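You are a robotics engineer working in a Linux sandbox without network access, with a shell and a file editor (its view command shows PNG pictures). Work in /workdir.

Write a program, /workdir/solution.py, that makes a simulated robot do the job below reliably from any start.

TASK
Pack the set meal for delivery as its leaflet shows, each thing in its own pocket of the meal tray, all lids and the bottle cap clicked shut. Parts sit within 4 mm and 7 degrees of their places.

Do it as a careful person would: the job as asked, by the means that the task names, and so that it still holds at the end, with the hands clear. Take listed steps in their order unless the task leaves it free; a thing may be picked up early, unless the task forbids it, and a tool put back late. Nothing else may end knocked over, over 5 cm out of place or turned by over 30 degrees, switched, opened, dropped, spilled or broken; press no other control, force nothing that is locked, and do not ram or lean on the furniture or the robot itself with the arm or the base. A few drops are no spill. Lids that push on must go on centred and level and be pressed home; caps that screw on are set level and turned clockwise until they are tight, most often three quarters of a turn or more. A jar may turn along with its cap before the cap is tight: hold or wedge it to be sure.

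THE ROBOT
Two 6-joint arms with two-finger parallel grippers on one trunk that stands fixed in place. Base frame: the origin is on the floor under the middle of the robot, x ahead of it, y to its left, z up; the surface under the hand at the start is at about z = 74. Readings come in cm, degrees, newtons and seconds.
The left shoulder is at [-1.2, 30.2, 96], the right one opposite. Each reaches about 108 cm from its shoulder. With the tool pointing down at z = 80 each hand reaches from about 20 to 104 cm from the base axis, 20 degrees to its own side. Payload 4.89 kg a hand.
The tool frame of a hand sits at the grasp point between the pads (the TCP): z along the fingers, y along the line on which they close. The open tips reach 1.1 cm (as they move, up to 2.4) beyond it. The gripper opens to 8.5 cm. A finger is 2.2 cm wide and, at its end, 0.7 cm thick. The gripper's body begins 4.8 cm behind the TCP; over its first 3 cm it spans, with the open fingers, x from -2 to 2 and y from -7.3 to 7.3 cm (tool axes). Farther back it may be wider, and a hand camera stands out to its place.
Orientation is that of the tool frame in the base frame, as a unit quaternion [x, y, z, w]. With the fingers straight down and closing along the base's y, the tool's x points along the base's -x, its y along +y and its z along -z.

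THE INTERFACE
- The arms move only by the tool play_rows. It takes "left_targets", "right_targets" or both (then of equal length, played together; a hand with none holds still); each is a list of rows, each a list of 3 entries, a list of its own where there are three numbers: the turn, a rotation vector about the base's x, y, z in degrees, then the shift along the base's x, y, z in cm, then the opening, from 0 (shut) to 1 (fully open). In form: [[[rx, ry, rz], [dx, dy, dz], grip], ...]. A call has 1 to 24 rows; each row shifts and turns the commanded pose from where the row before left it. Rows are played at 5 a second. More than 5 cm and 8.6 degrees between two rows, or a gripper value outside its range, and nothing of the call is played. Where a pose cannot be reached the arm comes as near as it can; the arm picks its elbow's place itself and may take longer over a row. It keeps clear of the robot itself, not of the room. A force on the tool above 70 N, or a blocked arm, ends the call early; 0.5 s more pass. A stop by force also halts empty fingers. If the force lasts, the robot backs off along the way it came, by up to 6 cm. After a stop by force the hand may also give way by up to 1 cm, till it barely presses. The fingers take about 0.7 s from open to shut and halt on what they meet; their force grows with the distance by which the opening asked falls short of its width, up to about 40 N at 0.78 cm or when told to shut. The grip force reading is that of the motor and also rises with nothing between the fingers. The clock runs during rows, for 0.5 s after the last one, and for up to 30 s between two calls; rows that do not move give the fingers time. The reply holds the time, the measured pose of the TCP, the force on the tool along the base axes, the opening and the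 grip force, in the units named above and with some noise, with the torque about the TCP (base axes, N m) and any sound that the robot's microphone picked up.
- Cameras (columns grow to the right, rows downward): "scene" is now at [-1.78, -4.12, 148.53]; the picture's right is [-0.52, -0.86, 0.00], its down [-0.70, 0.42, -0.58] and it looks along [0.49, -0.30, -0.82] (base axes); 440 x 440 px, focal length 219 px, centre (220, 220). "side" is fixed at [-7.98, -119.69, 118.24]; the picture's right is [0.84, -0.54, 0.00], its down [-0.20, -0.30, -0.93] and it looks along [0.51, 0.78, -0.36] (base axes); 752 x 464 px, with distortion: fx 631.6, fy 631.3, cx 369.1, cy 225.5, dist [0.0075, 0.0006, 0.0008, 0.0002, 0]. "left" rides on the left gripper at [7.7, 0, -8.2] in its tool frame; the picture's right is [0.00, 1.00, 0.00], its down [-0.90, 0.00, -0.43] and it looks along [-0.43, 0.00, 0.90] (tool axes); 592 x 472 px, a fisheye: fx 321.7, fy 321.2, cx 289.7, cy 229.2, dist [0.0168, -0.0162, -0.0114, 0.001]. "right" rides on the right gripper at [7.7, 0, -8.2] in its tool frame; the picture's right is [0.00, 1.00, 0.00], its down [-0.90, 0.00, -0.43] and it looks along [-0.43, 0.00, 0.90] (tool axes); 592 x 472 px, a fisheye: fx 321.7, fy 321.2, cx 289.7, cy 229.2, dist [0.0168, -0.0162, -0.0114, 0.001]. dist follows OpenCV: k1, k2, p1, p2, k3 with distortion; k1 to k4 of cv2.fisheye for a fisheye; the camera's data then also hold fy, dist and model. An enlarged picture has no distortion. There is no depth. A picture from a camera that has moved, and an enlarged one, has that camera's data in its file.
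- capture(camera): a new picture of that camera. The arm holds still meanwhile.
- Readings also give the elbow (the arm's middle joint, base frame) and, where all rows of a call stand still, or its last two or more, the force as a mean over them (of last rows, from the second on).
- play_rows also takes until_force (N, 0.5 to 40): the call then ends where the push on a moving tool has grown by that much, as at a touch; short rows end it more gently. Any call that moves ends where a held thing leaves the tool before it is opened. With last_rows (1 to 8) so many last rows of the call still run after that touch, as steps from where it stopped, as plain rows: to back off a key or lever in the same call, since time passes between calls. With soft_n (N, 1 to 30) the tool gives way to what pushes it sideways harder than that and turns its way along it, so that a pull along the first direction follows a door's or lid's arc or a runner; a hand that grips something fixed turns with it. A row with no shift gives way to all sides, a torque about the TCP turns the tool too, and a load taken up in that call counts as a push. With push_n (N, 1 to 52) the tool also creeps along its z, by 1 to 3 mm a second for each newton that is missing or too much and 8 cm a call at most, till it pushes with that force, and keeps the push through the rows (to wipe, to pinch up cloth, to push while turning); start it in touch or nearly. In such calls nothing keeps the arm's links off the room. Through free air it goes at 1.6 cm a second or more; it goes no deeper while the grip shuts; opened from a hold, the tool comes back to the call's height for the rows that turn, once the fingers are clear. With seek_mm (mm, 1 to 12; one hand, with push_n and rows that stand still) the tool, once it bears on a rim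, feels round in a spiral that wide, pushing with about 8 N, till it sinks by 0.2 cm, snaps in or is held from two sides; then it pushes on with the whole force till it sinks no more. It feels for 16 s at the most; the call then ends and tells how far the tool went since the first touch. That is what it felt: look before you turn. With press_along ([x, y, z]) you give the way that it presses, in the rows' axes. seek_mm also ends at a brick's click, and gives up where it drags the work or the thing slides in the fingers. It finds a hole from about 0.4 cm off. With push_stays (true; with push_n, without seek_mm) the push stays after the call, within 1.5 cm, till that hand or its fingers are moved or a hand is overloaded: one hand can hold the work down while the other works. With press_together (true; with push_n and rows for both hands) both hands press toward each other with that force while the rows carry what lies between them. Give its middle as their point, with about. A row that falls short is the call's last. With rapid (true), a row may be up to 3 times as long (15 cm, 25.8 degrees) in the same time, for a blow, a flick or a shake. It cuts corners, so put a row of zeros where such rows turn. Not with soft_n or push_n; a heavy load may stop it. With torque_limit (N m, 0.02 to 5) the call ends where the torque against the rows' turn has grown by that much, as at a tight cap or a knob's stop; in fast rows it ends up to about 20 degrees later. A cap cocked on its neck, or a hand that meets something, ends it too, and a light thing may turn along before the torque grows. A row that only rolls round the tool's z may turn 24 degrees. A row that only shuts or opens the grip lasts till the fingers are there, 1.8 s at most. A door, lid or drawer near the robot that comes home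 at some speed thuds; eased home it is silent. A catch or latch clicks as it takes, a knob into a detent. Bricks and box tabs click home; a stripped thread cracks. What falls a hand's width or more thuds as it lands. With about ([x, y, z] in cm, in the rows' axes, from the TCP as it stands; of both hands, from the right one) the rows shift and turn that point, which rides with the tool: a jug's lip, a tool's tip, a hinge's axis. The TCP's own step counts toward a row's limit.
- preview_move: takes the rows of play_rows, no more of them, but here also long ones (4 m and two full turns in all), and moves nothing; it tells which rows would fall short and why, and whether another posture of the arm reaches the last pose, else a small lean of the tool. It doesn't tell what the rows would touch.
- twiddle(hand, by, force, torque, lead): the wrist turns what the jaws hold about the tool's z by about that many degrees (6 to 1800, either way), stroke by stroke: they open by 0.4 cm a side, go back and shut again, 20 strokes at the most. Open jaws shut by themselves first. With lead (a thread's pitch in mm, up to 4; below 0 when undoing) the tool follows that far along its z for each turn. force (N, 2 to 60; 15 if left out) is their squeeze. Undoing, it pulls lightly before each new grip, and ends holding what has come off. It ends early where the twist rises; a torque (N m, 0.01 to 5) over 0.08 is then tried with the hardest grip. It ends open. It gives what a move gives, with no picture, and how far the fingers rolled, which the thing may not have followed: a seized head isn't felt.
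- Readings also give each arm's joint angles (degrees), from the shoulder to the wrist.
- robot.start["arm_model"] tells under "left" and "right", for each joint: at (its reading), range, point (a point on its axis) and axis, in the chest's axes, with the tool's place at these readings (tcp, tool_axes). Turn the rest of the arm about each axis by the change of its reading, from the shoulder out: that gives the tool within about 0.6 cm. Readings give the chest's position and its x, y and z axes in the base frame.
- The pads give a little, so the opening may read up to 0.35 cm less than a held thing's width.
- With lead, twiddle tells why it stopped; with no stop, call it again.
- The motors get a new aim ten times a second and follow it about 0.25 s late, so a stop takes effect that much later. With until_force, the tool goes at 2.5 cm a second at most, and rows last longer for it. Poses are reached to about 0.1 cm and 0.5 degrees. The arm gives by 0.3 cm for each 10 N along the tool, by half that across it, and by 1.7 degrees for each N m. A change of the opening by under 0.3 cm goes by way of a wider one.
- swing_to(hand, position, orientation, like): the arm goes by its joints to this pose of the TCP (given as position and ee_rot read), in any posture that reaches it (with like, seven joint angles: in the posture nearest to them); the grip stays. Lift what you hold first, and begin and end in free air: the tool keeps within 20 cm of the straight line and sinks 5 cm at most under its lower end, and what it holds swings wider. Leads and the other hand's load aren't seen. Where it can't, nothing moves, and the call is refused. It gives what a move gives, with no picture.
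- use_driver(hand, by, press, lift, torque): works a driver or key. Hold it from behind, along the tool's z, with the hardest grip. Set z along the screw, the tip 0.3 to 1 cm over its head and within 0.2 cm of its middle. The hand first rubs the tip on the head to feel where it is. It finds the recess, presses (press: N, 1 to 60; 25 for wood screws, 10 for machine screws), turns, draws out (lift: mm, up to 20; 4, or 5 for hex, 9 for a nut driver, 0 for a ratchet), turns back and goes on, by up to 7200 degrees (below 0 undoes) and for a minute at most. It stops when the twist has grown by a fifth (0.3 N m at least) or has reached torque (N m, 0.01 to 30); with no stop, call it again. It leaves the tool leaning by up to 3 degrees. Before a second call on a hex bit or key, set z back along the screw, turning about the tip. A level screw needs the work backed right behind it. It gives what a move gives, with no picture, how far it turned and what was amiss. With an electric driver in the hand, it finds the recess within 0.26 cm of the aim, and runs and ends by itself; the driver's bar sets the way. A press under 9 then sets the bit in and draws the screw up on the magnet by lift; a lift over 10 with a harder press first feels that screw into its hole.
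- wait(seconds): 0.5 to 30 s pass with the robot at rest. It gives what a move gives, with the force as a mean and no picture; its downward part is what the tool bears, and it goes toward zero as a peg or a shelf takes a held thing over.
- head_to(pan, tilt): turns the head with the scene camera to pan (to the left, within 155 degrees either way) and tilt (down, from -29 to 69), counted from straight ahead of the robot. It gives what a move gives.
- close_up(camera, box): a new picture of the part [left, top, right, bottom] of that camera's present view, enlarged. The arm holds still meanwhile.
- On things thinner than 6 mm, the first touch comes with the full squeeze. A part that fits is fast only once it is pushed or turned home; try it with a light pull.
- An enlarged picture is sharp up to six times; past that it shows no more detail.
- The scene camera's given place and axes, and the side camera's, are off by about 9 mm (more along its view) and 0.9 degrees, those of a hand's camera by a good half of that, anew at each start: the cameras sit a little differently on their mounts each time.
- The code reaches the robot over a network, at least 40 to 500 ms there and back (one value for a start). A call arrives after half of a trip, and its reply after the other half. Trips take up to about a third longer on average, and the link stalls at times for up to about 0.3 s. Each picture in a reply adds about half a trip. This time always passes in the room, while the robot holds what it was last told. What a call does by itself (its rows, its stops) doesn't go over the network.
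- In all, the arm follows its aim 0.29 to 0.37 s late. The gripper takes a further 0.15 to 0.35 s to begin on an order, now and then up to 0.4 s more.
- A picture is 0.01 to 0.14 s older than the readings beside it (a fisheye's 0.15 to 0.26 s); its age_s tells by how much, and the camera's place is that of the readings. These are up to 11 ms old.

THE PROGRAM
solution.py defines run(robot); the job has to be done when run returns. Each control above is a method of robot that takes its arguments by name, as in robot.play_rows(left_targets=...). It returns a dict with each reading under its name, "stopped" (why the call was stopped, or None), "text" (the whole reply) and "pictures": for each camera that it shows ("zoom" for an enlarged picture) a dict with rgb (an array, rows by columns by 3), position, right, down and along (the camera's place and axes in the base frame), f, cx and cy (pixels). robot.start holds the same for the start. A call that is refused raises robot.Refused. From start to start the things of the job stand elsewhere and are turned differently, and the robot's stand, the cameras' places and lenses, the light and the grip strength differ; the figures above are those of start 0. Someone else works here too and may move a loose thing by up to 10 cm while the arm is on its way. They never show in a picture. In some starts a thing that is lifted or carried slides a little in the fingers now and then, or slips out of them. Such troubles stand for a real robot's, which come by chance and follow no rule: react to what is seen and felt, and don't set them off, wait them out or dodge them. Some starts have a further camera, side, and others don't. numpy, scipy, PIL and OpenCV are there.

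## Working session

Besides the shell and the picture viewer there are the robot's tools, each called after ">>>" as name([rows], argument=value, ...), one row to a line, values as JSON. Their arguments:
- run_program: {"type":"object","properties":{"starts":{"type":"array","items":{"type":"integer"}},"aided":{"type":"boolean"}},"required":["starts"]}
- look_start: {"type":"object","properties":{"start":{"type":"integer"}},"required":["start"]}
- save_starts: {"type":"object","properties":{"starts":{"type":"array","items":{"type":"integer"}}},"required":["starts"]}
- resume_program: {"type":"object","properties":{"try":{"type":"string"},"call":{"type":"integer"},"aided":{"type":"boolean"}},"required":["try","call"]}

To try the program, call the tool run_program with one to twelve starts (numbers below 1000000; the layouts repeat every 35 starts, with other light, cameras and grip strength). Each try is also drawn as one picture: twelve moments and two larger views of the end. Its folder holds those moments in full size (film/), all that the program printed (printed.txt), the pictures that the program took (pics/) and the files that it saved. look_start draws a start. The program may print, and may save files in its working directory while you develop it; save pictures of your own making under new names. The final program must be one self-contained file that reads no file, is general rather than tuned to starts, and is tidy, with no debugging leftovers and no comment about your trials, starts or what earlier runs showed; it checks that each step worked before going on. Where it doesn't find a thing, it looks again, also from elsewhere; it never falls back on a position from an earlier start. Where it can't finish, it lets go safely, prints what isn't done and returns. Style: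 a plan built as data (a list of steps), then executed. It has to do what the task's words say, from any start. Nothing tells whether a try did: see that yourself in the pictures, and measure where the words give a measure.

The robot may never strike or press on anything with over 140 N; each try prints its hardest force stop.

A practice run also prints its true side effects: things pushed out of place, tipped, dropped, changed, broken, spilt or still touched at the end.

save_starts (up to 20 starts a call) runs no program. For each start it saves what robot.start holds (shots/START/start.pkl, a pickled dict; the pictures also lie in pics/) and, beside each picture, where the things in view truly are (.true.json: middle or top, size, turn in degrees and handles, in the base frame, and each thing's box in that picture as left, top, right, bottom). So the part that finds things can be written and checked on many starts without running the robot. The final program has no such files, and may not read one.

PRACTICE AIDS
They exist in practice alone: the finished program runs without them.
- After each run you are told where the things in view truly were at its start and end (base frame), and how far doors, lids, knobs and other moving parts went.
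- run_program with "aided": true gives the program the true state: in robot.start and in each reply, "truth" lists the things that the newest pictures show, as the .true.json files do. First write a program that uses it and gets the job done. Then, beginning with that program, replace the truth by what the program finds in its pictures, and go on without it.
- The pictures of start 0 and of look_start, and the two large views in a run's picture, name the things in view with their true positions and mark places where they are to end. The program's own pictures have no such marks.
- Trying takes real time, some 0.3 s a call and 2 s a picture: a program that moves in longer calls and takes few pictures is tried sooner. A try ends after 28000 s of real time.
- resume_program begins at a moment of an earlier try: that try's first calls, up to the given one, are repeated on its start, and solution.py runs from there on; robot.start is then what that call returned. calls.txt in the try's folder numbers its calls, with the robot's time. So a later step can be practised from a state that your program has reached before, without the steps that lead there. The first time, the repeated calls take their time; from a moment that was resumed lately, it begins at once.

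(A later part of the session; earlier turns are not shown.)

```bash
cd /workdir && ls && wc -l src/* && cat build.sh && cat src/a_head.py src/b_geom.py
```

```text
__pycache__
build.sh
core.py
dev.py
lg.sh
mont.py
old
pics
rings.pkl
runs
sh.py
shots
solution.py
src
start0
t1.py
t2.py
t3.py
t4.py
t5.py
t6.py
t_bias.py
t_col.py
t_crop.py
t_far.py
t_feat.py
t_find.py
t_fit.py
t_held.py
t_hull.py
t_mos.py
t_plan.py
t_ring.py
t_ring2.py
t_roll.py
t_roll2.py
t_show.py
t_slides.py
t_z.py
truth.py
xlib.py
  178 src/a_head.py
  169 src/b_geom.py
  264 src/c_view.py
  262 src/d_find.py
  165 src/e_arm.py
   95 src/f_room.py
  144 src/g_plan.py
  357 src/h_work.py
   54 src/z_dbg.py
 1688 total
cd /workdir; cat src/[a-h]_*.py src/z_dbg.py > core.py; cp core.py solution.py
"""Pack the set meal into its tray, in the order that the leaflet shows.

Lengths are in cm, angles in degrees, forces in N, all in the robot's base frame.
"""
from copy import copy
from dataclasses import dataclass, replace
from functools import cache

import cv2
import numpy as np
from scipy import ndimage
from scipy.optimize import least_squares
from scipy.spatial.transform import Rotation

HANDS = ("left", "right")
TABLE = 74.0

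# The tray in its own frame: x to the right and y away from someone who reads its lettering.
TRAY_SIZE = (30.0, 25.3)
TRAY_TOP = 1.6
TRAY_CORNER = 0.9
POCKET_FLOOR = 0.4


@dataclass(frozen=True)
class Pocket:
    x: float
    y: float
    length: float
    width: float = 0.0  # 0 for a round pocket
    turn: float = 0.0


POCKETS = {
    "kimchi": Pocket(-10.8, 8.95, 4.86),
    "radish": Pocket(-3.6, 8.95, 4.86),
    "spinach": Pocket(3.6, 8.95, 4.86),
    "beans": Pocket(10.8, 8.95, 4.86),
    "carrot": Pocket(11.6, 1.35, 4.86),
    "rice": Pocket(-9.0, 1.35, 9.88, 5.08),
    "omelette": Pocket(2.6, 1.35, 9.88, 5.08),
    "roll": Pocket(-7.2, -5.45, 13.48, 4.28),
    "yoghurt": Pocket(3.5, -5.45, 3.95),
    "soy": Pocket(8.2, -5.45, 2.55),
    "seaweed": Pocket(12.4, -6.05, 5.39, 2.45, 90.0),
    "cutlery": Pocket(-3.0, -10.45, 20.39, 2.68),
}


@dataclass(frozen=True)
class Colour:
    """Ranges of hue, saturation, lightness against the table's, and share of the table's own tint."""
    hue: tuple = None
    saturation: tuple = (-9, 9)
    light: tuple = (-9, 9)
    tint: tuple = (-9, 9)


@dataclass(frozen=True)
class Face:
    """A level section of a thing by which it is spotted."""
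    z: float
    length: float
    width: float
    colour: Colour
    crisp: float = 0.5  # how much its outline counts against its colour
    apart: float = 1.0  # how surely that colour is absent round it


ANY, LIGHTER, DARKER = range(3)


@dataclass(frozen=True)
class Ring:
    """A level edge by which a thing is measured; `side` says where it shows: "near", "far" or "all"."""
    z: float
    length: float
    width: float = 0.0
    corner: float = 0.0
    side: str = "all"
    inside: int = ANY  # how it looks inside the ring, against outside
    bulge: float = 0.0  # the radius of a rounded edge that has this ring as its core


@dataclass(frozen=True)
class Kind:
    name: str
    length: float
    width: float  # 0 for a round thing
    height: float
    hold: float  # height of the fingertips over its foot
    widest: tuple  # the heights between which the pads touch it
    faces: tuple
    rings: tuple
    count: int = 1
    sink: float = TRAY_TOP - POCKET_FLOOR  # how far it goes down into its pocket, or over what it closes
    see_through: bool = False

    def corners(self, margin=0.0):
        """Points round its foot and its top, in its own frame."""
        rim = outline(self.length + 2 * margin, self.width and self.width + 2 * margin, step=1.5)[0]
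        return np.vstack([lift3(rim, 0.0), lift3(rim, self.height + margin)])

    def span(self, turn):
        """Its width between fingers that stand at this turn from its long axis."""
        return self.width if self.width and abs(wrap(turn, 180)) < 60 else self.length


def cup(name, colour):
    rings = (Ring(3.8, 5.17, inside=LIGHTER), Ring(3.79, 4.855, inside=DARKER), Ring(3.25, 4.99, side="near", inside=LIGHTER),
             Ring(0.15, 4.4, side="near"))
    return Kind(name, 5.1, 0, 3.8, 1.8, (3.0, 3.8), (Face(3.8, 4.9, 0, colour),), rings)


def tub(name, colour):
    rings = (Ring(3.8, 10.08, 5.255, 0.6, inside=LIGHTER), Ring(3.76, 9.79, 4.995, 0.5, inside=DARKER))
    return Kind(name, 10.0, 5.2, 3.8, 1.8, (3.0, 3.8), (Face(3.8, 10.0, 5.2, colour),), rings)


def lid(name, long, wide, count):
    def ring(z, less, side, inside):
        return Ring(z, long - less, wide and wide - less, 0.15, side, inside)

    smoky = Colour(tint=(-0.3, 0.9), saturation=(-1, 0.27), light=(-0.5, 0.45))
    rings = (ring(1.0, 0.02, "far", ANY), ring(0.85, 0.14, "far", DARKER),
             ring(0.81, 0.0, "near", LIGHTER), ring(0.05, 0.06, "near", DARKER))
    return Kind(name, long, wide, 1.0, 0.15, (0.0, 1.0), (Face(1.0, long, wide, smoky, 0.8, 0.0),), rings, count, 0.8, True)


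PALE = Colour(saturation=(-1, 0.13), light=(0.04, 9), tint=(-9, 0.5))
DARK = Colour(saturation=(-1, 0.3), light=(-9, -0.25), tint=(-9, 0.4))
TEAL = Colour((167, 205), (0.2, 9))
KINDS = {kind.name: kind for kind in (
    cup("kimchi", Colour((-39, -5), (0.25, 9))),
    cup("carrot", Colour((-73, -39), (0.25, 9))),
    cup("radish", Colour((-105, -73), (0.25, 9))),
    cup("spinach", Colour((-155, -107), (0.25, 9))),
    cup("beans", DARK),
    tub("rice", PALE),
    tub("omelette", Colour((-115, -55), (0.07, 0.45), (-0.05, 9))),
    lid("cup lid", 5.7, 0, 5),
    lid("tub lid", 10.68, 5.88, 2),
    Kind("roll", 12.8, 4.0, 3.8, 1.5, (1.5, 2.6), (Face(2.8, 12.6, 3.8, PALE, 0.3, 0.7),),
         (Ring(2.47, 10.2, 1.4, side="far", bulge=1.3),)),
    Kind("yoghurt", 3.8, 0, 7.5, 3.2, (3.2, 5.3), (Face(7.5, 2.4, 0, Colour((-170, -125), (0.45, 9))),),
         (Ring(7.52, 2.42), Ring(0.16, 3.78, side="near"))),
    Kind("soy", 2.4, 0, 5.0, 1.6, (1.6, 3.2),
         (Face(2.2, 2.5, 0, DARK, 0.2), Face(4.8, 1.2, 0, Colour(saturation=(-1, 0.2), light=(-0.05, 9), tint=(-9, 0.6)))),
         (Ring(4.83, 1.09), Ring(3.95, 1.13, side="near", inside=LIGHTER), Ring(3.45, 2.41), Ring(0.0, 2.42, side="near"))),
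    Kind("seaweed", 5.2, 2.2, 4.5, 2.0, (2.0, 4.2), (Face(4.4, 5.1, 2.1, TEAL, 0.6), Face(2.2, 5.2, 2.2, TEAL, 0.1)),
         (Ring(4.41, 5.05, 2.15, 0.3, "far"), Ring(0.2, 5.03, 1.99, 0.3, "near"))),
    Kind("cutlery", 20.0, 2.4, 2.2, 1.3, (1.3, 2.2), (Face(2.2, 20.0, 2.4, Colour((-92, -52), (0.13, 9))),),
         (Ring(2.15, 19.9, 2.35, 0.3),)),
    Kind("cap", 1.75, 0, 1.3, 0.2, (0.2, 1.3), (Face(1.2, 1.7, 0, Colour((-25, 20), (0.25, 9)), 0.35),),
         (Ring(1.3, 1.71, side="far"), Ring(1.3, 1.71, side="near", inside=LIGHTER), Ring(0.0, 1.74, side="near")), sink=1.0),
)}


@dataclass(frozen=True)
class Step:
    """Put a thing of this kind into its pocket, or press it onto the packed thing named by `onto`."""
    kind: str
    onto: str = ""

    def __str__(self):
        return f"{self.kind} onto {self.onto}" if self.onto else f"{self.kind} into its pocket"


CUPS, TUBS = ("kimchi", "radish", "spinach", "beans", "carrot"), ("rice", "omelette")
PLAN = [
    *(Step(name) for name in CUPS),
    *(Step("cup lid", onto=name) for name in CUPS),
    *(Step(name) for name in TUBS),
    *(Step("tub lid", onto=name) for name in TUBS),
    *(Step(name) for name in ("roll", "yoghurt", "soy", "seaweed")),
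    Step("cap", onto="soy"),
    Step("cutlery"),
]


class Trouble(Exception):
    """A step did not work out."""


# ---------------------------------------------------------------- geometry

def wrap(angle, period=360.0):
    return (angle + period / 2) % period - period / 2


def heading(angle):
    a = np.radians(angle)
    return np.stack([np.cos(a), np.sin(a)], -1)


def bearing(v):
    return np.degrees(np.arctan2(v[..., 1], v[..., 0]))


def turn2(angle):
    c, s = heading(angle)
    return np.array([[c, -s], [s, c]])


def turn3(axis, angle):
    return Rotation.from_rotvec(np.eye(3)["xyz".index(axis)] * angle, degrees=True).as_matrix()


def lift3(xy, z):
    xy = np.asarray(xy, float)
    return np.concatenate([xy, np.broadcast_to(z, xy.shape[:-1])[..., None]], -1)


def length(v):
    return np.linalg.norm(v, axis=-1)


def outline(long, wide, corner=0.0, step=0.25):
    """Points and outward normals round a circle (wide = 0) or along the straight sides of a box."""
    if not wide:
        normals = heading(np.linspace(0, 360, max(24, int(np.pi * long / step)), endpoint=False))
        return normals * long / 2, normals
    points, normals = [], []
    for normal, out, side in (((1, 0), long, wide), ((-1, 0), long, wide), ((0, 1), wide, long), ((0, -1), wide, long)):
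        half = side / 2 - corner
        along = np.linspace(-half, half, max(7, int(2 * half / step)))
        points.append(np.multiply(normal, out / 2) + np.outer(along, (-normal[1], normal[0])))
        normals.append(np.tile(normal, (len(along), 1)))
    return np.vstack(points), np.vstack(normals).astype(float)


def outside(local, long, wide):
    """Signed distance of points from a circle (wide = 0) or a box about the origin."""
    if not wide:
        return length(local) - long / 2
    over = np.abs(local) - (long / 2, wide / 2)
    return length(np.maximum(over, 0)) + np.minimum(over.max(-1), 0)


FINGERS_DOWN = np.diag([-1.0, 1.0, -1.0])


@dataclass
class Pose:
    place: np.ndarray
    axes: np.ndarray

    @staticmethod
    def of(place, yaw, lean=0.0):
        """The hand's camera faces along `yaw`; `lean` tips the fingers toward the camera's side."""
        return Pose(np.array(place, float), turn3("z", yaw) @ FINGERS_DOWN @ turn3("y", lean))

    @staticmethod
    def stack(poses):
        return Pose(np.array([pose.place for pose in poses]), np.array([pose.axes for pose in poses]))

    @property
    def yaw(self):
        return float(bearing(self.axes[:2, 1])) - 90.0

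    @property
    def lean(self):
        return float(np.degrees(np.arctan2(self.axes[2, 0], -self.axes[2, 2])))

    def shifted(self, shift):
        return Pose(self.place + shift, self.axes)

    def raised(self, rise):
        return self.shifted((0, 0, rise))

    def at_height(self, z):
        return Pose(lift3(self.place[:2], z), self.axes)

    def carry(self, points):
        return points @ self.axes.T + self.place

    def __matmul__(self, other):
        return Pose(self.place + self.axes @ other.place, self.axes @ other.axes)

    def inverse(self):
        return Pose(-self.axes.T @ self.place, self.axes.T)


@dataclass
class Grid:
    """A square raster over the table; rows run along y, columns along x."""
    centre: np.ndarray
    half: float
    cell: float

    def __post_init__(self):
        self.size = 2 * int(round(self.half / self.cell)) + 1
        axis = (np.arange(self.size) - self.size // 2) * self.cell
        self.xy = np.stack(np.meshgrid(axis, axis), -1) + self.centre
        axis = axis[0] + (4 * np.arange(-1, self.size // 4 + 2) + 1.5) * self.cell
        self.coarse = np.stack(np.meshgrid(axis, axis), -1) + self.centre

    def refine(self, values):
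        """Spreads smooth values from the coarse points over all cells."""
        fine = cv2.resize(values.astype(np.float32), None, fx=4, fy=4, interpolation=cv2.INTER_LINEAR)
        return np.ascontiguousarray(fine[4:4 + self.size, 4:4 + self.size])

    def index(self, xy):
        ij = np.round((np.asarray(xy) - self.centre) / self.cell).astype(int) + self.size // 2
        ij = np.clip(ij, 0, self.size - 1)
        return ij[..., 1], ij[..., 0]


# ---------------------------------------------------------------- the gripper's shape

FULL_OPENING = 8.5


def tip_reach(opening):
    """How far the fingertips stand beyond the TCP."""
    return float(np.interp(opening, [0, 2.1, 3.4, 4.7, 5.9, 7.2, 8.5], [2.42, 2.40, 2.33, 2.15, 1.91, 1.58, 1.08]))


def gripper_boxes(opening):
    """The fingers, their links and the palm as (low, high) corners in the tool frame."""
    tip, gap = tip_reach(opening), opening / 2
    boxes = [((-3.8, -4.3, -9.0), (3.8, 4.3, -7.0)), ((-2.0, -2.5, -7.0), (2.0, 2.5, -5.5)), ((-0.7, -2.5, -5.5), (0.7, 2.5, -4.8))]
    for x, y0, y1, z0, z1 in ((1.1, gap, gap + 0.75, tip - 1.9, tip),
                              (1.1, gap, gap + 1.4, tip - 3.8, tip - 1.9),
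                              (1.6, gap, gap + 2.4, tip - 5.0, tip - 3.8),
                              (2.0, 0.75 * gap, gap + 3.3, -7.8, tip - 5.0)):
        boxes += [((-x, y0, z0), (x, y1, z1)), ((-x, -y1, z0), (x, -y0, z1))]
    return np.array(boxes)


def box_points(low, high, step):
    """Points spread over the surface of a box."""
    axes = [np.linspace(a, b, int(np.ceil((b - a) / step)) + 1) for a, b in zip(low, high)]
    points = np.stack(np.meshgrid(*axes), -1).reshape(-1, 3)
    return points[(np.isclose(points, low) | np.isclose(points, high)).any(1)]


@cache
def hand_shape(opening):
    """The hand as points and radii in the tool frame: the gripper's skin, then balls for its body and camera."""
    skin = np.vstack([box_points(low, high, 1.15 if high[2] > -1.5 else 2.2) for low, high in gripper_boxes(opening)])
    balls = np.array([(0, 0, -11, 4.8), (0, 0, -15, 4.8), (0, 0, -19, 4.8), (8.0, 0, -9.6, 3.0), (4.5, 0, -12, 3.0)])
    return np.vstack([skin, balls[:, :3]]), np.r_[np.zeros(len(skin)), balls[:, 3]]


# Weights that spread balls along the arm, from the elbow over the wrist's joints.
ARM_BLEND = np.vstack([np.linspace(np.eye(4)[k], np.eye(4)[k + 1], count + 1)[1:] for k, count in enumerate((8, 3, 2))])
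```

```bash
cd /workdir && cat src/e_arm.py src/f_room.py
```

```text
# ---------------------------------------------------------------- the arms

ROW_SHIFT, ROW_TURN, MOST_ROWS = 4.4, 8.0, 24
STILL = (np.zeros(3), np.zeros(3))


class Slipped(Trouble):
    """A thing has left the fingers."""


@dataclass
class Load:
    """A thing in the hand: its pose in the tool frame, and its width between the pads."""
    kind: Kind
    pose: Pose
    span: float


class Link:
    """The robot, its newest readings and the clicks heard so far."""

    def __init__(self, robot):
        self.robot, self.reading, self.clicks = robot, robot.start, 0

    def call(self, control, **arguments):
        try:
            self.reading = getattr(self.robot, control)(**arguments)
        except self.robot.Refused as refusal:
            raise Trouble(f"{control} was refused: {refusal}") from refusal
        self.clicks += any(word in str(self.reading.get("heard")) for word in ("snap", "click"))
        odd(self.reading, arguments)  #dbg
        return self.reading


class Arm:
    """One arm: what it can reach, and its moves."""

    def __init__(self, link, hand):
        self.link, self.hand = link, hand
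        self.mount, self.cast, self.calibrated = np.zeros(6), np.zeros(2), False
        self.opening, self.load = FULL_OPENING, None
        start = link.robot.start
        self.first_view = View(start, hand, self.pose)
        model = start["arm_model"][hand]
        points, axes = np.array(model["point"]) + start["chest position"], np.array(model["axis"])
        across = axes[1]
        self.base = lift3(points[0, :2], points[1, 2])
        self.upper, self.fore = (length(np.cross(points[b] - points[a], across)) for a, b in ((1, 3), (3, 4)))
        self.wrist_step = abs((points[6] - points[5]) @ axes[5])
        self.tool_length = abs((np.add(model["tcp"], start["chest position"]) - points[5]) @ axes[6])
        self.offset = (points[5] - self.base) @ across

    @property
    def pose(self):
        reading = self.link.reading
        return Pose(np.array(reading[self.hand + "_position"], float),
                    Rotation.from_quat(reading[self.hand + "_ee_rot"]).as_matrix())

    @property
    def width(self):
        return self.link.reading[self.hand + "_opening"]

    @property
    def force(self):
        reading = self.link.reading
        return np.array(reading.get(self.hand + "_mean force", reading[self.hand + "_wrist_force"]), float)

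    def posture(self, pose):
        """For tool poses: the room left to the ends of reach, the last and first joints' angles, and the joints' places."""
        along, ahead_axis = pose.axes[..., 2], pose.axes[..., 0]
        wrist = pose.place - self.tool_length * along
        radius = np.maximum(length(wrist[..., :2] - self.base[:2]), abs(self.offset) + 0.01)
        swing = bearing(wrist - self.base) - np.degrees(np.arcsin(self.offset / radius))
        out, across = lift3(heading(swing), 0.0), lift3(heading(swing + 90), 0.0)
        step = np.cross(along, across)
        step /= length(step)[..., None]
        bend = wrist - self.wrist_step * step
        ahead, up = ((bend - self.base) * out).sum(-1), bend[..., 2] - self.base[2]
        span = np.hypot(ahead, up)
        spare = np.minimum(self.upper + self.fore - 0.3 - span, np.minimum(span - 17.0, ahead - 6.0))
        roll = np.degrees(np.arctan2((np.cross(ahead_axis, step) * along).sum(-1), -(step * ahead_axis).sum(-1)))
        rise = np.arctan2(up, ahead) + np.arccos(
            np.clip((self.upper ** 2 + span ** 2 - self.fore ** 2) / (2 * self.upper * span), -1, 1))
        elbow = self.base + self.upper * (out * np.cos(rise)[..., None] + np.multiply.outer(np.sin(rise), (0, 0, 1)))
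        return spare, roll, swing, np.stack([elbow, bend - self.offset * across, bend, wrist], -2)

    def reaches(self, pose):
        spare, roll = self.posture(pose)[:2]
        return bool(spare > 0 and abs(roll) < 172)

    def within_reach(self, pose):
        """The pose, drawn toward the middle of the arm's range as far as it takes to reach it."""
        offset = lift3(pose.place[:2] - self.base[:2], 0.0)
        way = offset / length(offset) * np.sign(58.0 - length(offset))
        trials = pose.shifted(np.outer(np.arange(0, 32, 0.25), way))
        spare = self.posture(Pose(trials.place, np.broadcast_to(pose.axes, (128, 3, 3))))[0]
        return Pose(trials.place[np.argmax(spare > 0)], pose.axes)

    def arc(self, start, goal, inward=0.0):
        """Poses from one to the other, round the arm's base and without winding the wrist past its stop."""
        ends = []
        for pose in (start, goal):
            swing = self.posture(pose)[2]
            offset = pose.place[:2] - self.base[:2]
            ends.append([length(offset), bearing(offset), pose.place[2], swing + wrap(pose.yaw - swing), pose.lean])
        a, b = np.array(ends)
        way = np.hypot(max(a[0], b[0]) * np.radians(b[1] - a[1]), np.hypot(b[0] - a[0], b[2] - a[2])) + 2 * inward
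        count = int(np.ceil(max(way / 4.0, np.hypot(b[3] - a[3], b[4] - a[4]) / 7.7, 1)))
        stations = np.linspace(a, b, count + 1)
        stations[:, 0] -= inward * np.sin(np.linspace(0, np.pi, count + 1))
        return [self.within_reach(Pose.of(lift3(self.base[:2] + r * heading(angle), z), yaw, lean))
                for r, angle, z, yaw, lean in stations]

    def rows_through(self, poses, stride=ROW_SHIFT):
        rows, last = [], self.pose
        for pose in poses:
            shift = pose.place - last.place
            turn = Rotation.from_matrix(pose.axes @ last.axes.T).as_rotvec(degrees=True)
            count = int(np.ceil(max(length(shift) / stride, length(turn) / ROW_TURN, 1)))
            rows += [(turn / count, shift / count)] * count
            last = pose
        return rows

    def play(self, rows, **options):
        """Plays (turn, shift) rows with the present grip; returns why they were cut short, or None."""
        grip = min(self.opening / FULL_OPENING, 1.0)
        rows = [[np.round(turn, 4).tolist(), np.round(shift, 4).tolist(), grip] for turn, shift in rows]
        for first in range(0, len(rows), MOST_ROWS):
            reply = self.link.call("play_rows", **{self.hand + "_targets": rows[first:first + MOST_ROWS]}, **options)
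            if self.load and self.width < self.load.span - 0.6:
                name, self.load = self.load.kind.name, None
                raise Slipped(f"the {name} slipped out of the fingers")
            if reply["stopped"]:
                return reply["stopped"]
        return None

    def follow(self, poses, stride=ROW_SHIFT, rest=1):
        """Moves through free air and comes to rest."""
        stopped = self.play(self.rows_through(poses, stride) + [STILL] * rest)
        if stopped or length(self.pose.place - poses[-1].place) > 1.5:
            raise Trouble(f"the {self.hand} arm did not get through ({stopped})")

    def settle(self, goal, tolerance):
        """Moves straight to a pose nearby, and again until the joints' coarse steps leave it within the tolerance."""
        for _ in range(5):
            pose = self.pose
            turned = np.abs(Rotation.from_matrix(goal.axes @ pose.axes.T).as_rotvec(degrees=True)).max() > 0.32
            if not turned and (np.abs(goal.place - pose.place) < (tolerance, tolerance, 0.11)).all():
                return
            self.follow([goal if turned else Pose(goal.place, pose.axes)], 2.0, 0)

    def lower(self, z, force, stride):
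        """Goes straight down to height z, or until something pushes back; says whether it did."""
        return bool(self.play(self.rows_through([self.pose.at_height(z)], stride), until_force=force))

    def set_opening(self, opening):
        self.opening = opening
        self.play([STILL])

    def look(self):
        reply = self.link.robot.capture(camera=self.hand)
        keep(self, reply)  #dbg
        return View(reply, self.hand, self.pose, self.width, self.mount, self.cast)


# ---------------------------------------------------------------- the table and what stands on it

WORK_RADIUS = 60.0  # the meal's things are looked for within this distance of the tray
TALLEST = 26.0  # what cannot be seen through is taken to be this tall


def convex_depth(cells):
    """Signed distance, in cells, from the border of their convex hull; positive inside."""
    hull = np.zeros(cells.shape, np.uint8)
    cv2.fillConvexPoly(hull, cv2.convexHull(np.argwhere(cells)[:, ::-1].astype(np.int32)), 1)
    return ndimage.distance_transform_edt(hull) - ndimage.distance_transform_edt(1 - hull)


class Room:
    """The tray, the meal's things, the table's outline, and the heights of all that does not belong to the meal."""

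    def __init__(self, tray):
        self.tray, self.loose, self.done, self.ignored = tray, [], [], []
        self.grid = Grid(tray.xy.copy(), 76.0, 1.0)
        self.depth = -tray.gap(self.grid.xy)
        self.set_heights(np.where(self.depth > -4, 0.0, TALLEST))

    def seat(self, step):
        """The thing of this step as it sits when packed."""
        kind, foot = KINDS[step.kind], TABLE + POCKET_FLOOR
        if step.onto:
            foot += KINDS[step.onto].height - kind.sink
        return Thing(kind, *self.tray.pocket(step.onto or step.kind), foot)

    @property
    def packed(self):
        return [self.seat(step) for step in self.done]

    def without(self, thing):
        """The same room, less whatever stands just where this thing does."""
        room = copy(self)
        room.ignored = self.ignored + [thing.xy]
        return room

    def set_heights(self, heights):
        self.heights = heights
        solid = (np.arange(TALLEST + 14)[:, None, None] <= heights) & (heights > 0)
        self.distances = ndimage.distance_transform_edt(~solid) - ndimage.distance_transform_edt(solid) + solid - 0.5

    def trace_table(self, views):
        """Finds how far inside the table's edge each cell lies."""
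        bare = ndimage.binary_opening(bare_share(views, self.grid, 0.45) > 0.3, np.ones((2, 2)))
        labels, _ = ndimage.label(ndimage.binary_dilation(bare, iterations=2))
        table = bare & np.isin(labels, labels[bare & (self.tray.gap(self.grid.xy) < 8)])
        for thing in [self.tray] + self.loose:
            table |= thing.gap(self.grid.xy) < 0
        self.depth = convex_depth(table)

    def carve(self, views, bases):
        """Space is free where a view looks through it at the bare table, the tray or one of the meal's things."""
        free = np.zeros((int(TALLEST), self.grid.size, self.grid.size), bool)
        for view in views:
            clear = bare_table(view)
            for thing in [self.tray] + self.loose + self.packed:
                clear |= view.silhouette(thing.hull(1.0))
            clear = cv2.erode(clear.astype(np.uint8), np.ones((5, 5)))
            for z, level in enumerate(free, 1):
                values, seen = view.read(view.plane(self.grid, TABLE + z)[0], clear)
                level |= seen & (values > 0)
        heights = np.cumprod(~free, 0).sum(0) * (self.depth > 3)
        heights *= ndimage.binary_dilation(heights > 3, iterations=2) | ndimage.binary_opening(heights > 0, np.ones((4, 4)))
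        near = self.depth > -12
        for base in bases:
            near |= length(self.grid.xy - base[:2]) < 50
        self.set_heights(np.where(convex_depth(near) > 0, heights, TALLEST))

    def distance(self, points):
        """How far points are from everything but the table's top."""
        cells = np.moveaxis((points - lift3(self.grid.xy[0, 0], TABLE))[..., ::-1], -1, 0)
        distance = ndimage.map_coordinates(self.distances, cells, order=1, mode="nearest")
        for thing in [self.tray] + self.loose + self.packed:
            if all(length(thing.xy - xy) > 0.01 for xy in self.ignored):
                aside, above = thing.gap(points[..., :2]), points[..., 2] - thing.top
                distance = np.minimum(distance, np.where((aside > 0) & (above > 0), np.hypot(aside, above),
                                                         np.maximum(aside, above)))
        return distance

    def clearance(self, arm, poses, opening, load=None):
        """For each tool pose, the least gap left by the hand, the arm and the load."""
        points, radii = hand_shape(round(opening, 1))
        if load:
            corners = load.pose.carry(load.kind.corners())
            points, radii = np.vstack([points, corners]), np.r_[radii, np.zeros(len(corners))]
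        points = poses.place[:, None] + np.einsum("kij,nj->kni", poses.axes, points)
        points = np.concatenate([points, ARM_BLEND @ arm.posture(poses)[3]], 1)
        radii = np.r_[radii, np.full(len(ARM_BLEND), 6.0)]
        over_table = points[..., 2] - TABLE + np.where(radii > 0, 0.0, 1.0)
        return (np.minimum(self.distance(points), over_table) - radii).min(1)
```

```bash
cd /workdir && cat src/g_plan.py src/z_dbg.py
```

```text
# ---------------------------------------------------------------- choosing grasps and ways

HIGH = TABLE + 30.0  # the TCP's height for looking round and for waiting
LEANS = (0, 8, -8, 15, -15, 22, -22, 30, 40, 48)
RELEASE_GAP = 0.25  # between each pad and the thing when it is let go
PLACE_RISE = 4.0
CRUISE = TABLE + 8.3  # on long ways the hand and its load stay above the tallest loose thing


@dataclass
class Grasp:
    arm: Arm
    thing: Thing
    pose: Pose  # of the tool, in the thing's frame
    span: float
    opening: float
    cost: float

    @property
    def rise(self):
        return look_rise(self.thing.kind)


def look_rise(kind):
    """How far above its grasp the hand stops to measure a thing."""
    return max(kind.height - kind.hold + 2.0, 4.0, 0.3 * kind.length)


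def grasp_pose(kind, turn, lean, along):
    """The tool's pose in a thing's frame, with the pads centred on its axis or `along` from its middle."""
    pose, tip = Pose.of((0, 0, 0), turn, lean), tip_reach(kind.span(turn))
    pad = pose.carry(box_points((-1.1, 0, tip - 3.7), (1.1, 0, tip), 0.1))
    heights = pad[:, 2] - pad[:, 2].min() + kind.hold
    touching = (heights >= kind.widest[0]) & (heights <= kind.widest[1])
    return pose.shifted(lift3((along, 0) - pad[touching, :2].mean(0), kind.hold - pad[:, 2].min()))


def symmetries(thing):
    """The thing's pose in each of the turns that leave it the same."""
    return [replace(thing, yaw=thing.yaw + turn).pose for turn in range(0, 360, 180 if thing.kind.width else 10)]


def stance_costs(room, arm, poses, opening, rise, roomy):
    """How awkward it is to bring the hand straight down into each of these poses; infinite where it cannot be done."""
    poses = Pose.stack(poses)
    (low, roll), (high, _) = (arm.posture(poses.raised(z))[:2] for z in (0, rise))
    spare, costs = np.minimum(low, high), np.full(len(low), np.inf)
    able = (spare > 0.15) & (np.abs(roll) < 169)
    if able.any():
        gap = room.clearance(arm, Pose(poses.place[able], poses.axes[able]), opening)
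        costs[able] = (np.where(gap > -0.1, 5 * np.maximum(1 - gap / roomy, 0) ** 2, np.inf)
                       + 0.4 * np.maximum(2.0 - spare[able], 0) + 0.002 * np.abs(roll[able]))
    return costs


def best_release(room, arm, load, seat):
    """The best pose in which to set a load on a seat, and its cost."""
    seats, tool = symmetries(seat), load.pose.inverse()
    costs = stance_costs(room.without(seat), arm, [pose @ tool for pose in seats], load.span + 2 * RELEASE_GAP,
                         PLACE_RISE, 0.9 if seat.foot == TABLE else 0.25)
    return seats[costs.argmin()], costs.min()


def grasp_shapes(kind, rough):
    """The (turn, lean, along, cost) of grasps, the plainest first; rough ones will do for moving a thing nearer."""
    reach = kind.length / 2 - 1.6
    turns = [0, 90] if 0 < kind.width and kind.length < 7 else [0]
    alongs = [0.0] if kind.length < 7 else [0.0, -0.3 * reach, 0.3 * reach]
    if rough and kind.width:
        turns += [sign * skew for skew in (12, 24, 36) for sign in (-1, 1)]
        alongs += [share * reach for share in (-1, -0.65, 0.65, 1)]
    shapes = [(turn, lean, along, (0.06 if lean > 0 else -0.09) * lean + 0.5 * abs(along) + 0.15 * abs(wrap(turn, 90)))
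              for turn in turns for lean in LEANS for along in alongs if rough or lean <= 30]
    return sorted(shapes, key=lambda shape: shape[3])


def best_grasp(room, arms, thing, seat=None):
    """The best grasp of a thing that also lets the same hand set it on the seat, if one is given."""
    best, kind, room = None, thing.kind, room.without(thing)
    for turn, lean, along, plainness in grasp_shapes(kind, seat is None):
        if best and best.cost < plainness + 0.5:
            break
        pose, span, skew = grasp_pose(kind, turn, lean, along), kind.span(turn), np.radians(abs(wrap(turn, 90)))
        across = span / np.cos(skew) + 3.0 * np.tan(skew)
        picks = [stand @ pose for stand in symmetries(thing)]
        for arm in arms:
            if seat and not arm.calibrated:
                continue
            cost = plainness + 0.01 * length(thing.xy - arm.base[:2]) + (0 if arm.calibrated else 3)
            options = []
            for gap, extra in ((0.7, 0.0), (0.4, 0.8)) if arm.calibrated else ((1.2, 0.0),):
                opening = min(across + 2 * gap, FULL_OPENING)
                costs = stance_costs(room, arm, picks, opening, look_rise(kind), 0.9) + extra
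                if opening > across + 0.7:
                    options.append((costs.min(), opening, costs.argmin()))
            pick_cost, opening, index = min(options, default=(np.inf, 0, 0))
            cost += pick_cost
            if seat and cost < np.inf:
                cost += best_release(room, arm, Load(kind, pose.inverse(), span), seat)[1]
            if cost < (best.cost if best else np.inf):
                best = Grasp(arm, thing, thing.pose.inverse() @ picks[index], span, opening, cost)
    return best


def stopovers(room, arm, load, origin, seat):
    """Free places on the table where the arm can leave its load, those on the way from origin to seat first."""
    kind = load.kind
    spots = room.grid.xy[::2, ::2][room.depth[::2, ::2] > 5]
    spots = spots[room.distance(lift3(spots, TABLE + 0.5)) > (kind.width or kind.length) / 2 + 2.5]
    for xy in spots[np.argsort(length(spots - origin) + length(spots - seat.xy))][:260]:
        for yaw in range(0, 180, 30 if kind.width else 180):
            stop = Thing(kind, xy, float(yaw), TABLE)
            rim = stop.hull()
            free = room.distance(rim).min() > 2.5 and room.depth[room.grid.index(rim[:, :2])].min() > 3
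            if free and best_release(room, arm, load, stop)[1] < 2.0:
                yield stop


def route(room, arm, goal):
    """Poses that lead up, over and down to the goal, as low as the things on the way allow."""
    start, best, load = arm.pose, (-np.inf, None), arm.load
    lowest = max(start.place[2], goal.place[2])
    if length(goal.place[:2] - start.place[:2]) > 10:
        lowest = max(lowest, CRUISE + (length(load.pose.place) if load else 2.0))
    for z in np.arange(lowest, max(HIGH + 4, lowest + 1), 2.0):
        up = [arm.within_reach(start.at_height(h)) for h in np.arange(start.place[2] + 3, z - 1, 3)]
        down = [arm.within_reach(goal.at_height(h)) for h in np.arange(goal.place[2] + 3, z - 1, 3)[::-1]]
        for inward in (0.0, 10.0):
            poses = up + arm.arc(start.at_height(z), goal.at_height(z), inward) + down + [goal]
            dense = Pose.stack([start] + poses)
            dense = Pose(np.vstack([dense.place, (dense.place[1:] + dense.place[:-1]) / 2]),
                         np.vstack([dense.axes, dense.axes[1:]]))
            aside = np.minimum(*(length(dense.place[:, :2] - end.place[:2]) + 5 * length(dense.axes[..., 0] - end.axes[:, 0])
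                                 for end in (start, goal)))
            gaps = room.clearance(arm, dense, max(arm.opening, arm.width), load)
            slack = np.where(aside < 0.3, 0, gaps - np.minimum(0.6 * aside, 1.5)).min()
            if slack >= 0:
                return poses
            if slack > best[0]:
                best = (slack, poses)
    note('tight route', best[0])  #dbg
    return best[1]


import pickle, time
np.set_printoptions(precision=2, suppress=True, linewidth=200)
LOG, SHOTS, STATE = [], [], {}
NM = {'kimchi cup':'kimchi','pickled radish cup':'radish','spinach cup':'spinach','braised bean cup':'beans','carrot salad cup':'carrot','rice tub':'rice','rolled omelette tub':'omelette','foil rice roll':'roll','yoghurt drink':'yoghurt','soy sauce bottle':'soy','seaweed packet':'seaweed','cutlery box':'cutlery','round lid':'cup lid'}
def note(*a):
    LOG.append(' '.join(str(round(x, 2)) if isinstance(x, float) else str(x) for x in a))
def odd(r, arguments):
    STATE['calls'] = STATE.get('calls', 0) + 1
    extra = [l[:260] for l in r['text'].split('\n') if l.strip() and not l.startswith(('left_', 'right_', 'chest', 'head', 'time_s', 'truth')) and 'joints allow a turn' not in l]
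    extra = [l for l in extra if not l.startswith('stopped in')]
    if extra or (r['stopped'] and 'as much as was asked' not in r['stopped']): note('     >', r['time_s'], (r['stopped'] or '').replace('the force on the tool changed by as much as was asked', 'touch').split('; the commanded')[0], extra)
def keep(arm, reply):
    picture = reply['pictures'][arm.hand]
    SHOTS.append(dict(hand=arm.hand, pic={k: v for k, v in picture.items() if k != 'rgb'}, jpg=cv2.imencode('.jpg', picture['rgb'], [cv2.IMWRITE_JPEG_QUALITY, 97, cv2.IMWRITE_JPEG_SAMPLING_FACTOR, cv2.IMWRITE_JPEG_SAMPLING_FACTOR_444])[1],
                      place=arm.pose.place, axes=arm.pose.axes, width=arm.width, mount=arm.mount, cast=arm.cast, tags=[], truth=reply.get('truth'), t=arm.link.reading['time_s']))
def plain(t): return dict(kind=t.kind.name, xy=t.xy.copy(), yaw=t.yaw, foot=t.foot, score=t.score)
def tag_held(view, kind, pose, firm, score, slid, better):
    T = view.tool.inverse()
    d = lambda p, q: np.r_[(T @ q).place - (T @ p).place, Rotation.from_matrix((T @ q).axes @ (T @ p).axes.T).as_rotvec(degrees=True)]
    note('  held #%d' % (len(SHOTS) - 1), d(pose, firm), round(score, 2), 'slid', d(pose, slid), round(better, 2), 'w', view.opening, 'SLID' * (better > SLID_GAIN * score + 0.02))
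    if not SHOTS: return
    SHOTS[-1]['tags'].append(('held', kind.name, (pose.place, pose.axes), (firm.place, firm.axes), (slid.place, slid.axes)))
    for t in SHOTS[-1]['truth'] or []:
        if NM.get(t['name']) == kind.name and length(np.array(t['centre']) - pose.place) < 6:
            note('      truth held', (np.array(t['centre']) - pose.carry(np.array([0, 0, kind.height / 2]))) @ view.tool.axes, 'tilt', t['tilt'])
def tag(what, *a):
    n = len(SHOTS) - 1
    SHOTS[-1]['tags'].append((what, plain(a[0]), plain(a[1])))
    more = ''
    for t in SHOTS[-1]['truth'] or []:
        if length(np.array(t['centre'][:2]) - a[1].xy) < 1.5 and NM.get(t['name']) == a[1].kind.name:
            more = '| truth %s %s tilt %s z %s' % (np.array(t['centre'][:2]) - a[1].xy, round(wrap(t['yaw'] - a[1].yaw, 90), 1) if a[1].kind.width else '', t['tilt'], t['foot_top_z'][0])
    note(' ', what, '#%d' % n, a[1].xy, a[1].xy - a[0].xy, round(a[1].yaw - a[0].yaw, 2), 'fit', round(a[1].score, 2), more)
def felt(what, arm, goal):
    r = arm.link.reading
    note('  ' + what, (arm.pose.place - goal.place), 'yaw %.2f' % wrap(arm.pose.yaw - goal.yaw), 'F', arm.force, 'T', r[arm.hand + '_wrist_torque'], 'clicks', arm.link.clicks)
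def dump_room(packer):
    r = packer.room
    STATE['room'] = dict(tray=(r.tray.xy, r.tray.yaw), centre=r.grid.centre, heights=r.heights, depth=r.depth, loose=[plain(t) for t in r.loose], n=len(SHOTS),
                         mounts={a.hand: a.mount for a in packer.arms}, casts={a.hand: a.cast for a in packer.arms}, cal={a.hand: a.calibrated for a in packer.arms})
_run = run
def run(robot):
    t0 = time.time(); c0 = time.process_time()
    try:
        _run(robot)
    except Exception:
        import traceback; note(traceback.format_exc()); print(traceback.format_exc()[-600:])
    finally:
        note('real %.0f s cpu %.0f s, %d pictures, %d calls' % (time.time() - t0, time.process_time() - c0, len(SHOTS), STATE.get('calls', 0)))
        open('log.txt', 'w').write('\n'.join(LOG) + '\n')
        pickle.dump(dict(shots=SHOTS, **STATE), open('shots.pkl', 'wb'))
        print(LOG[-1], 'troubles', sum(l.startswith('!!') for l in LOG))
```

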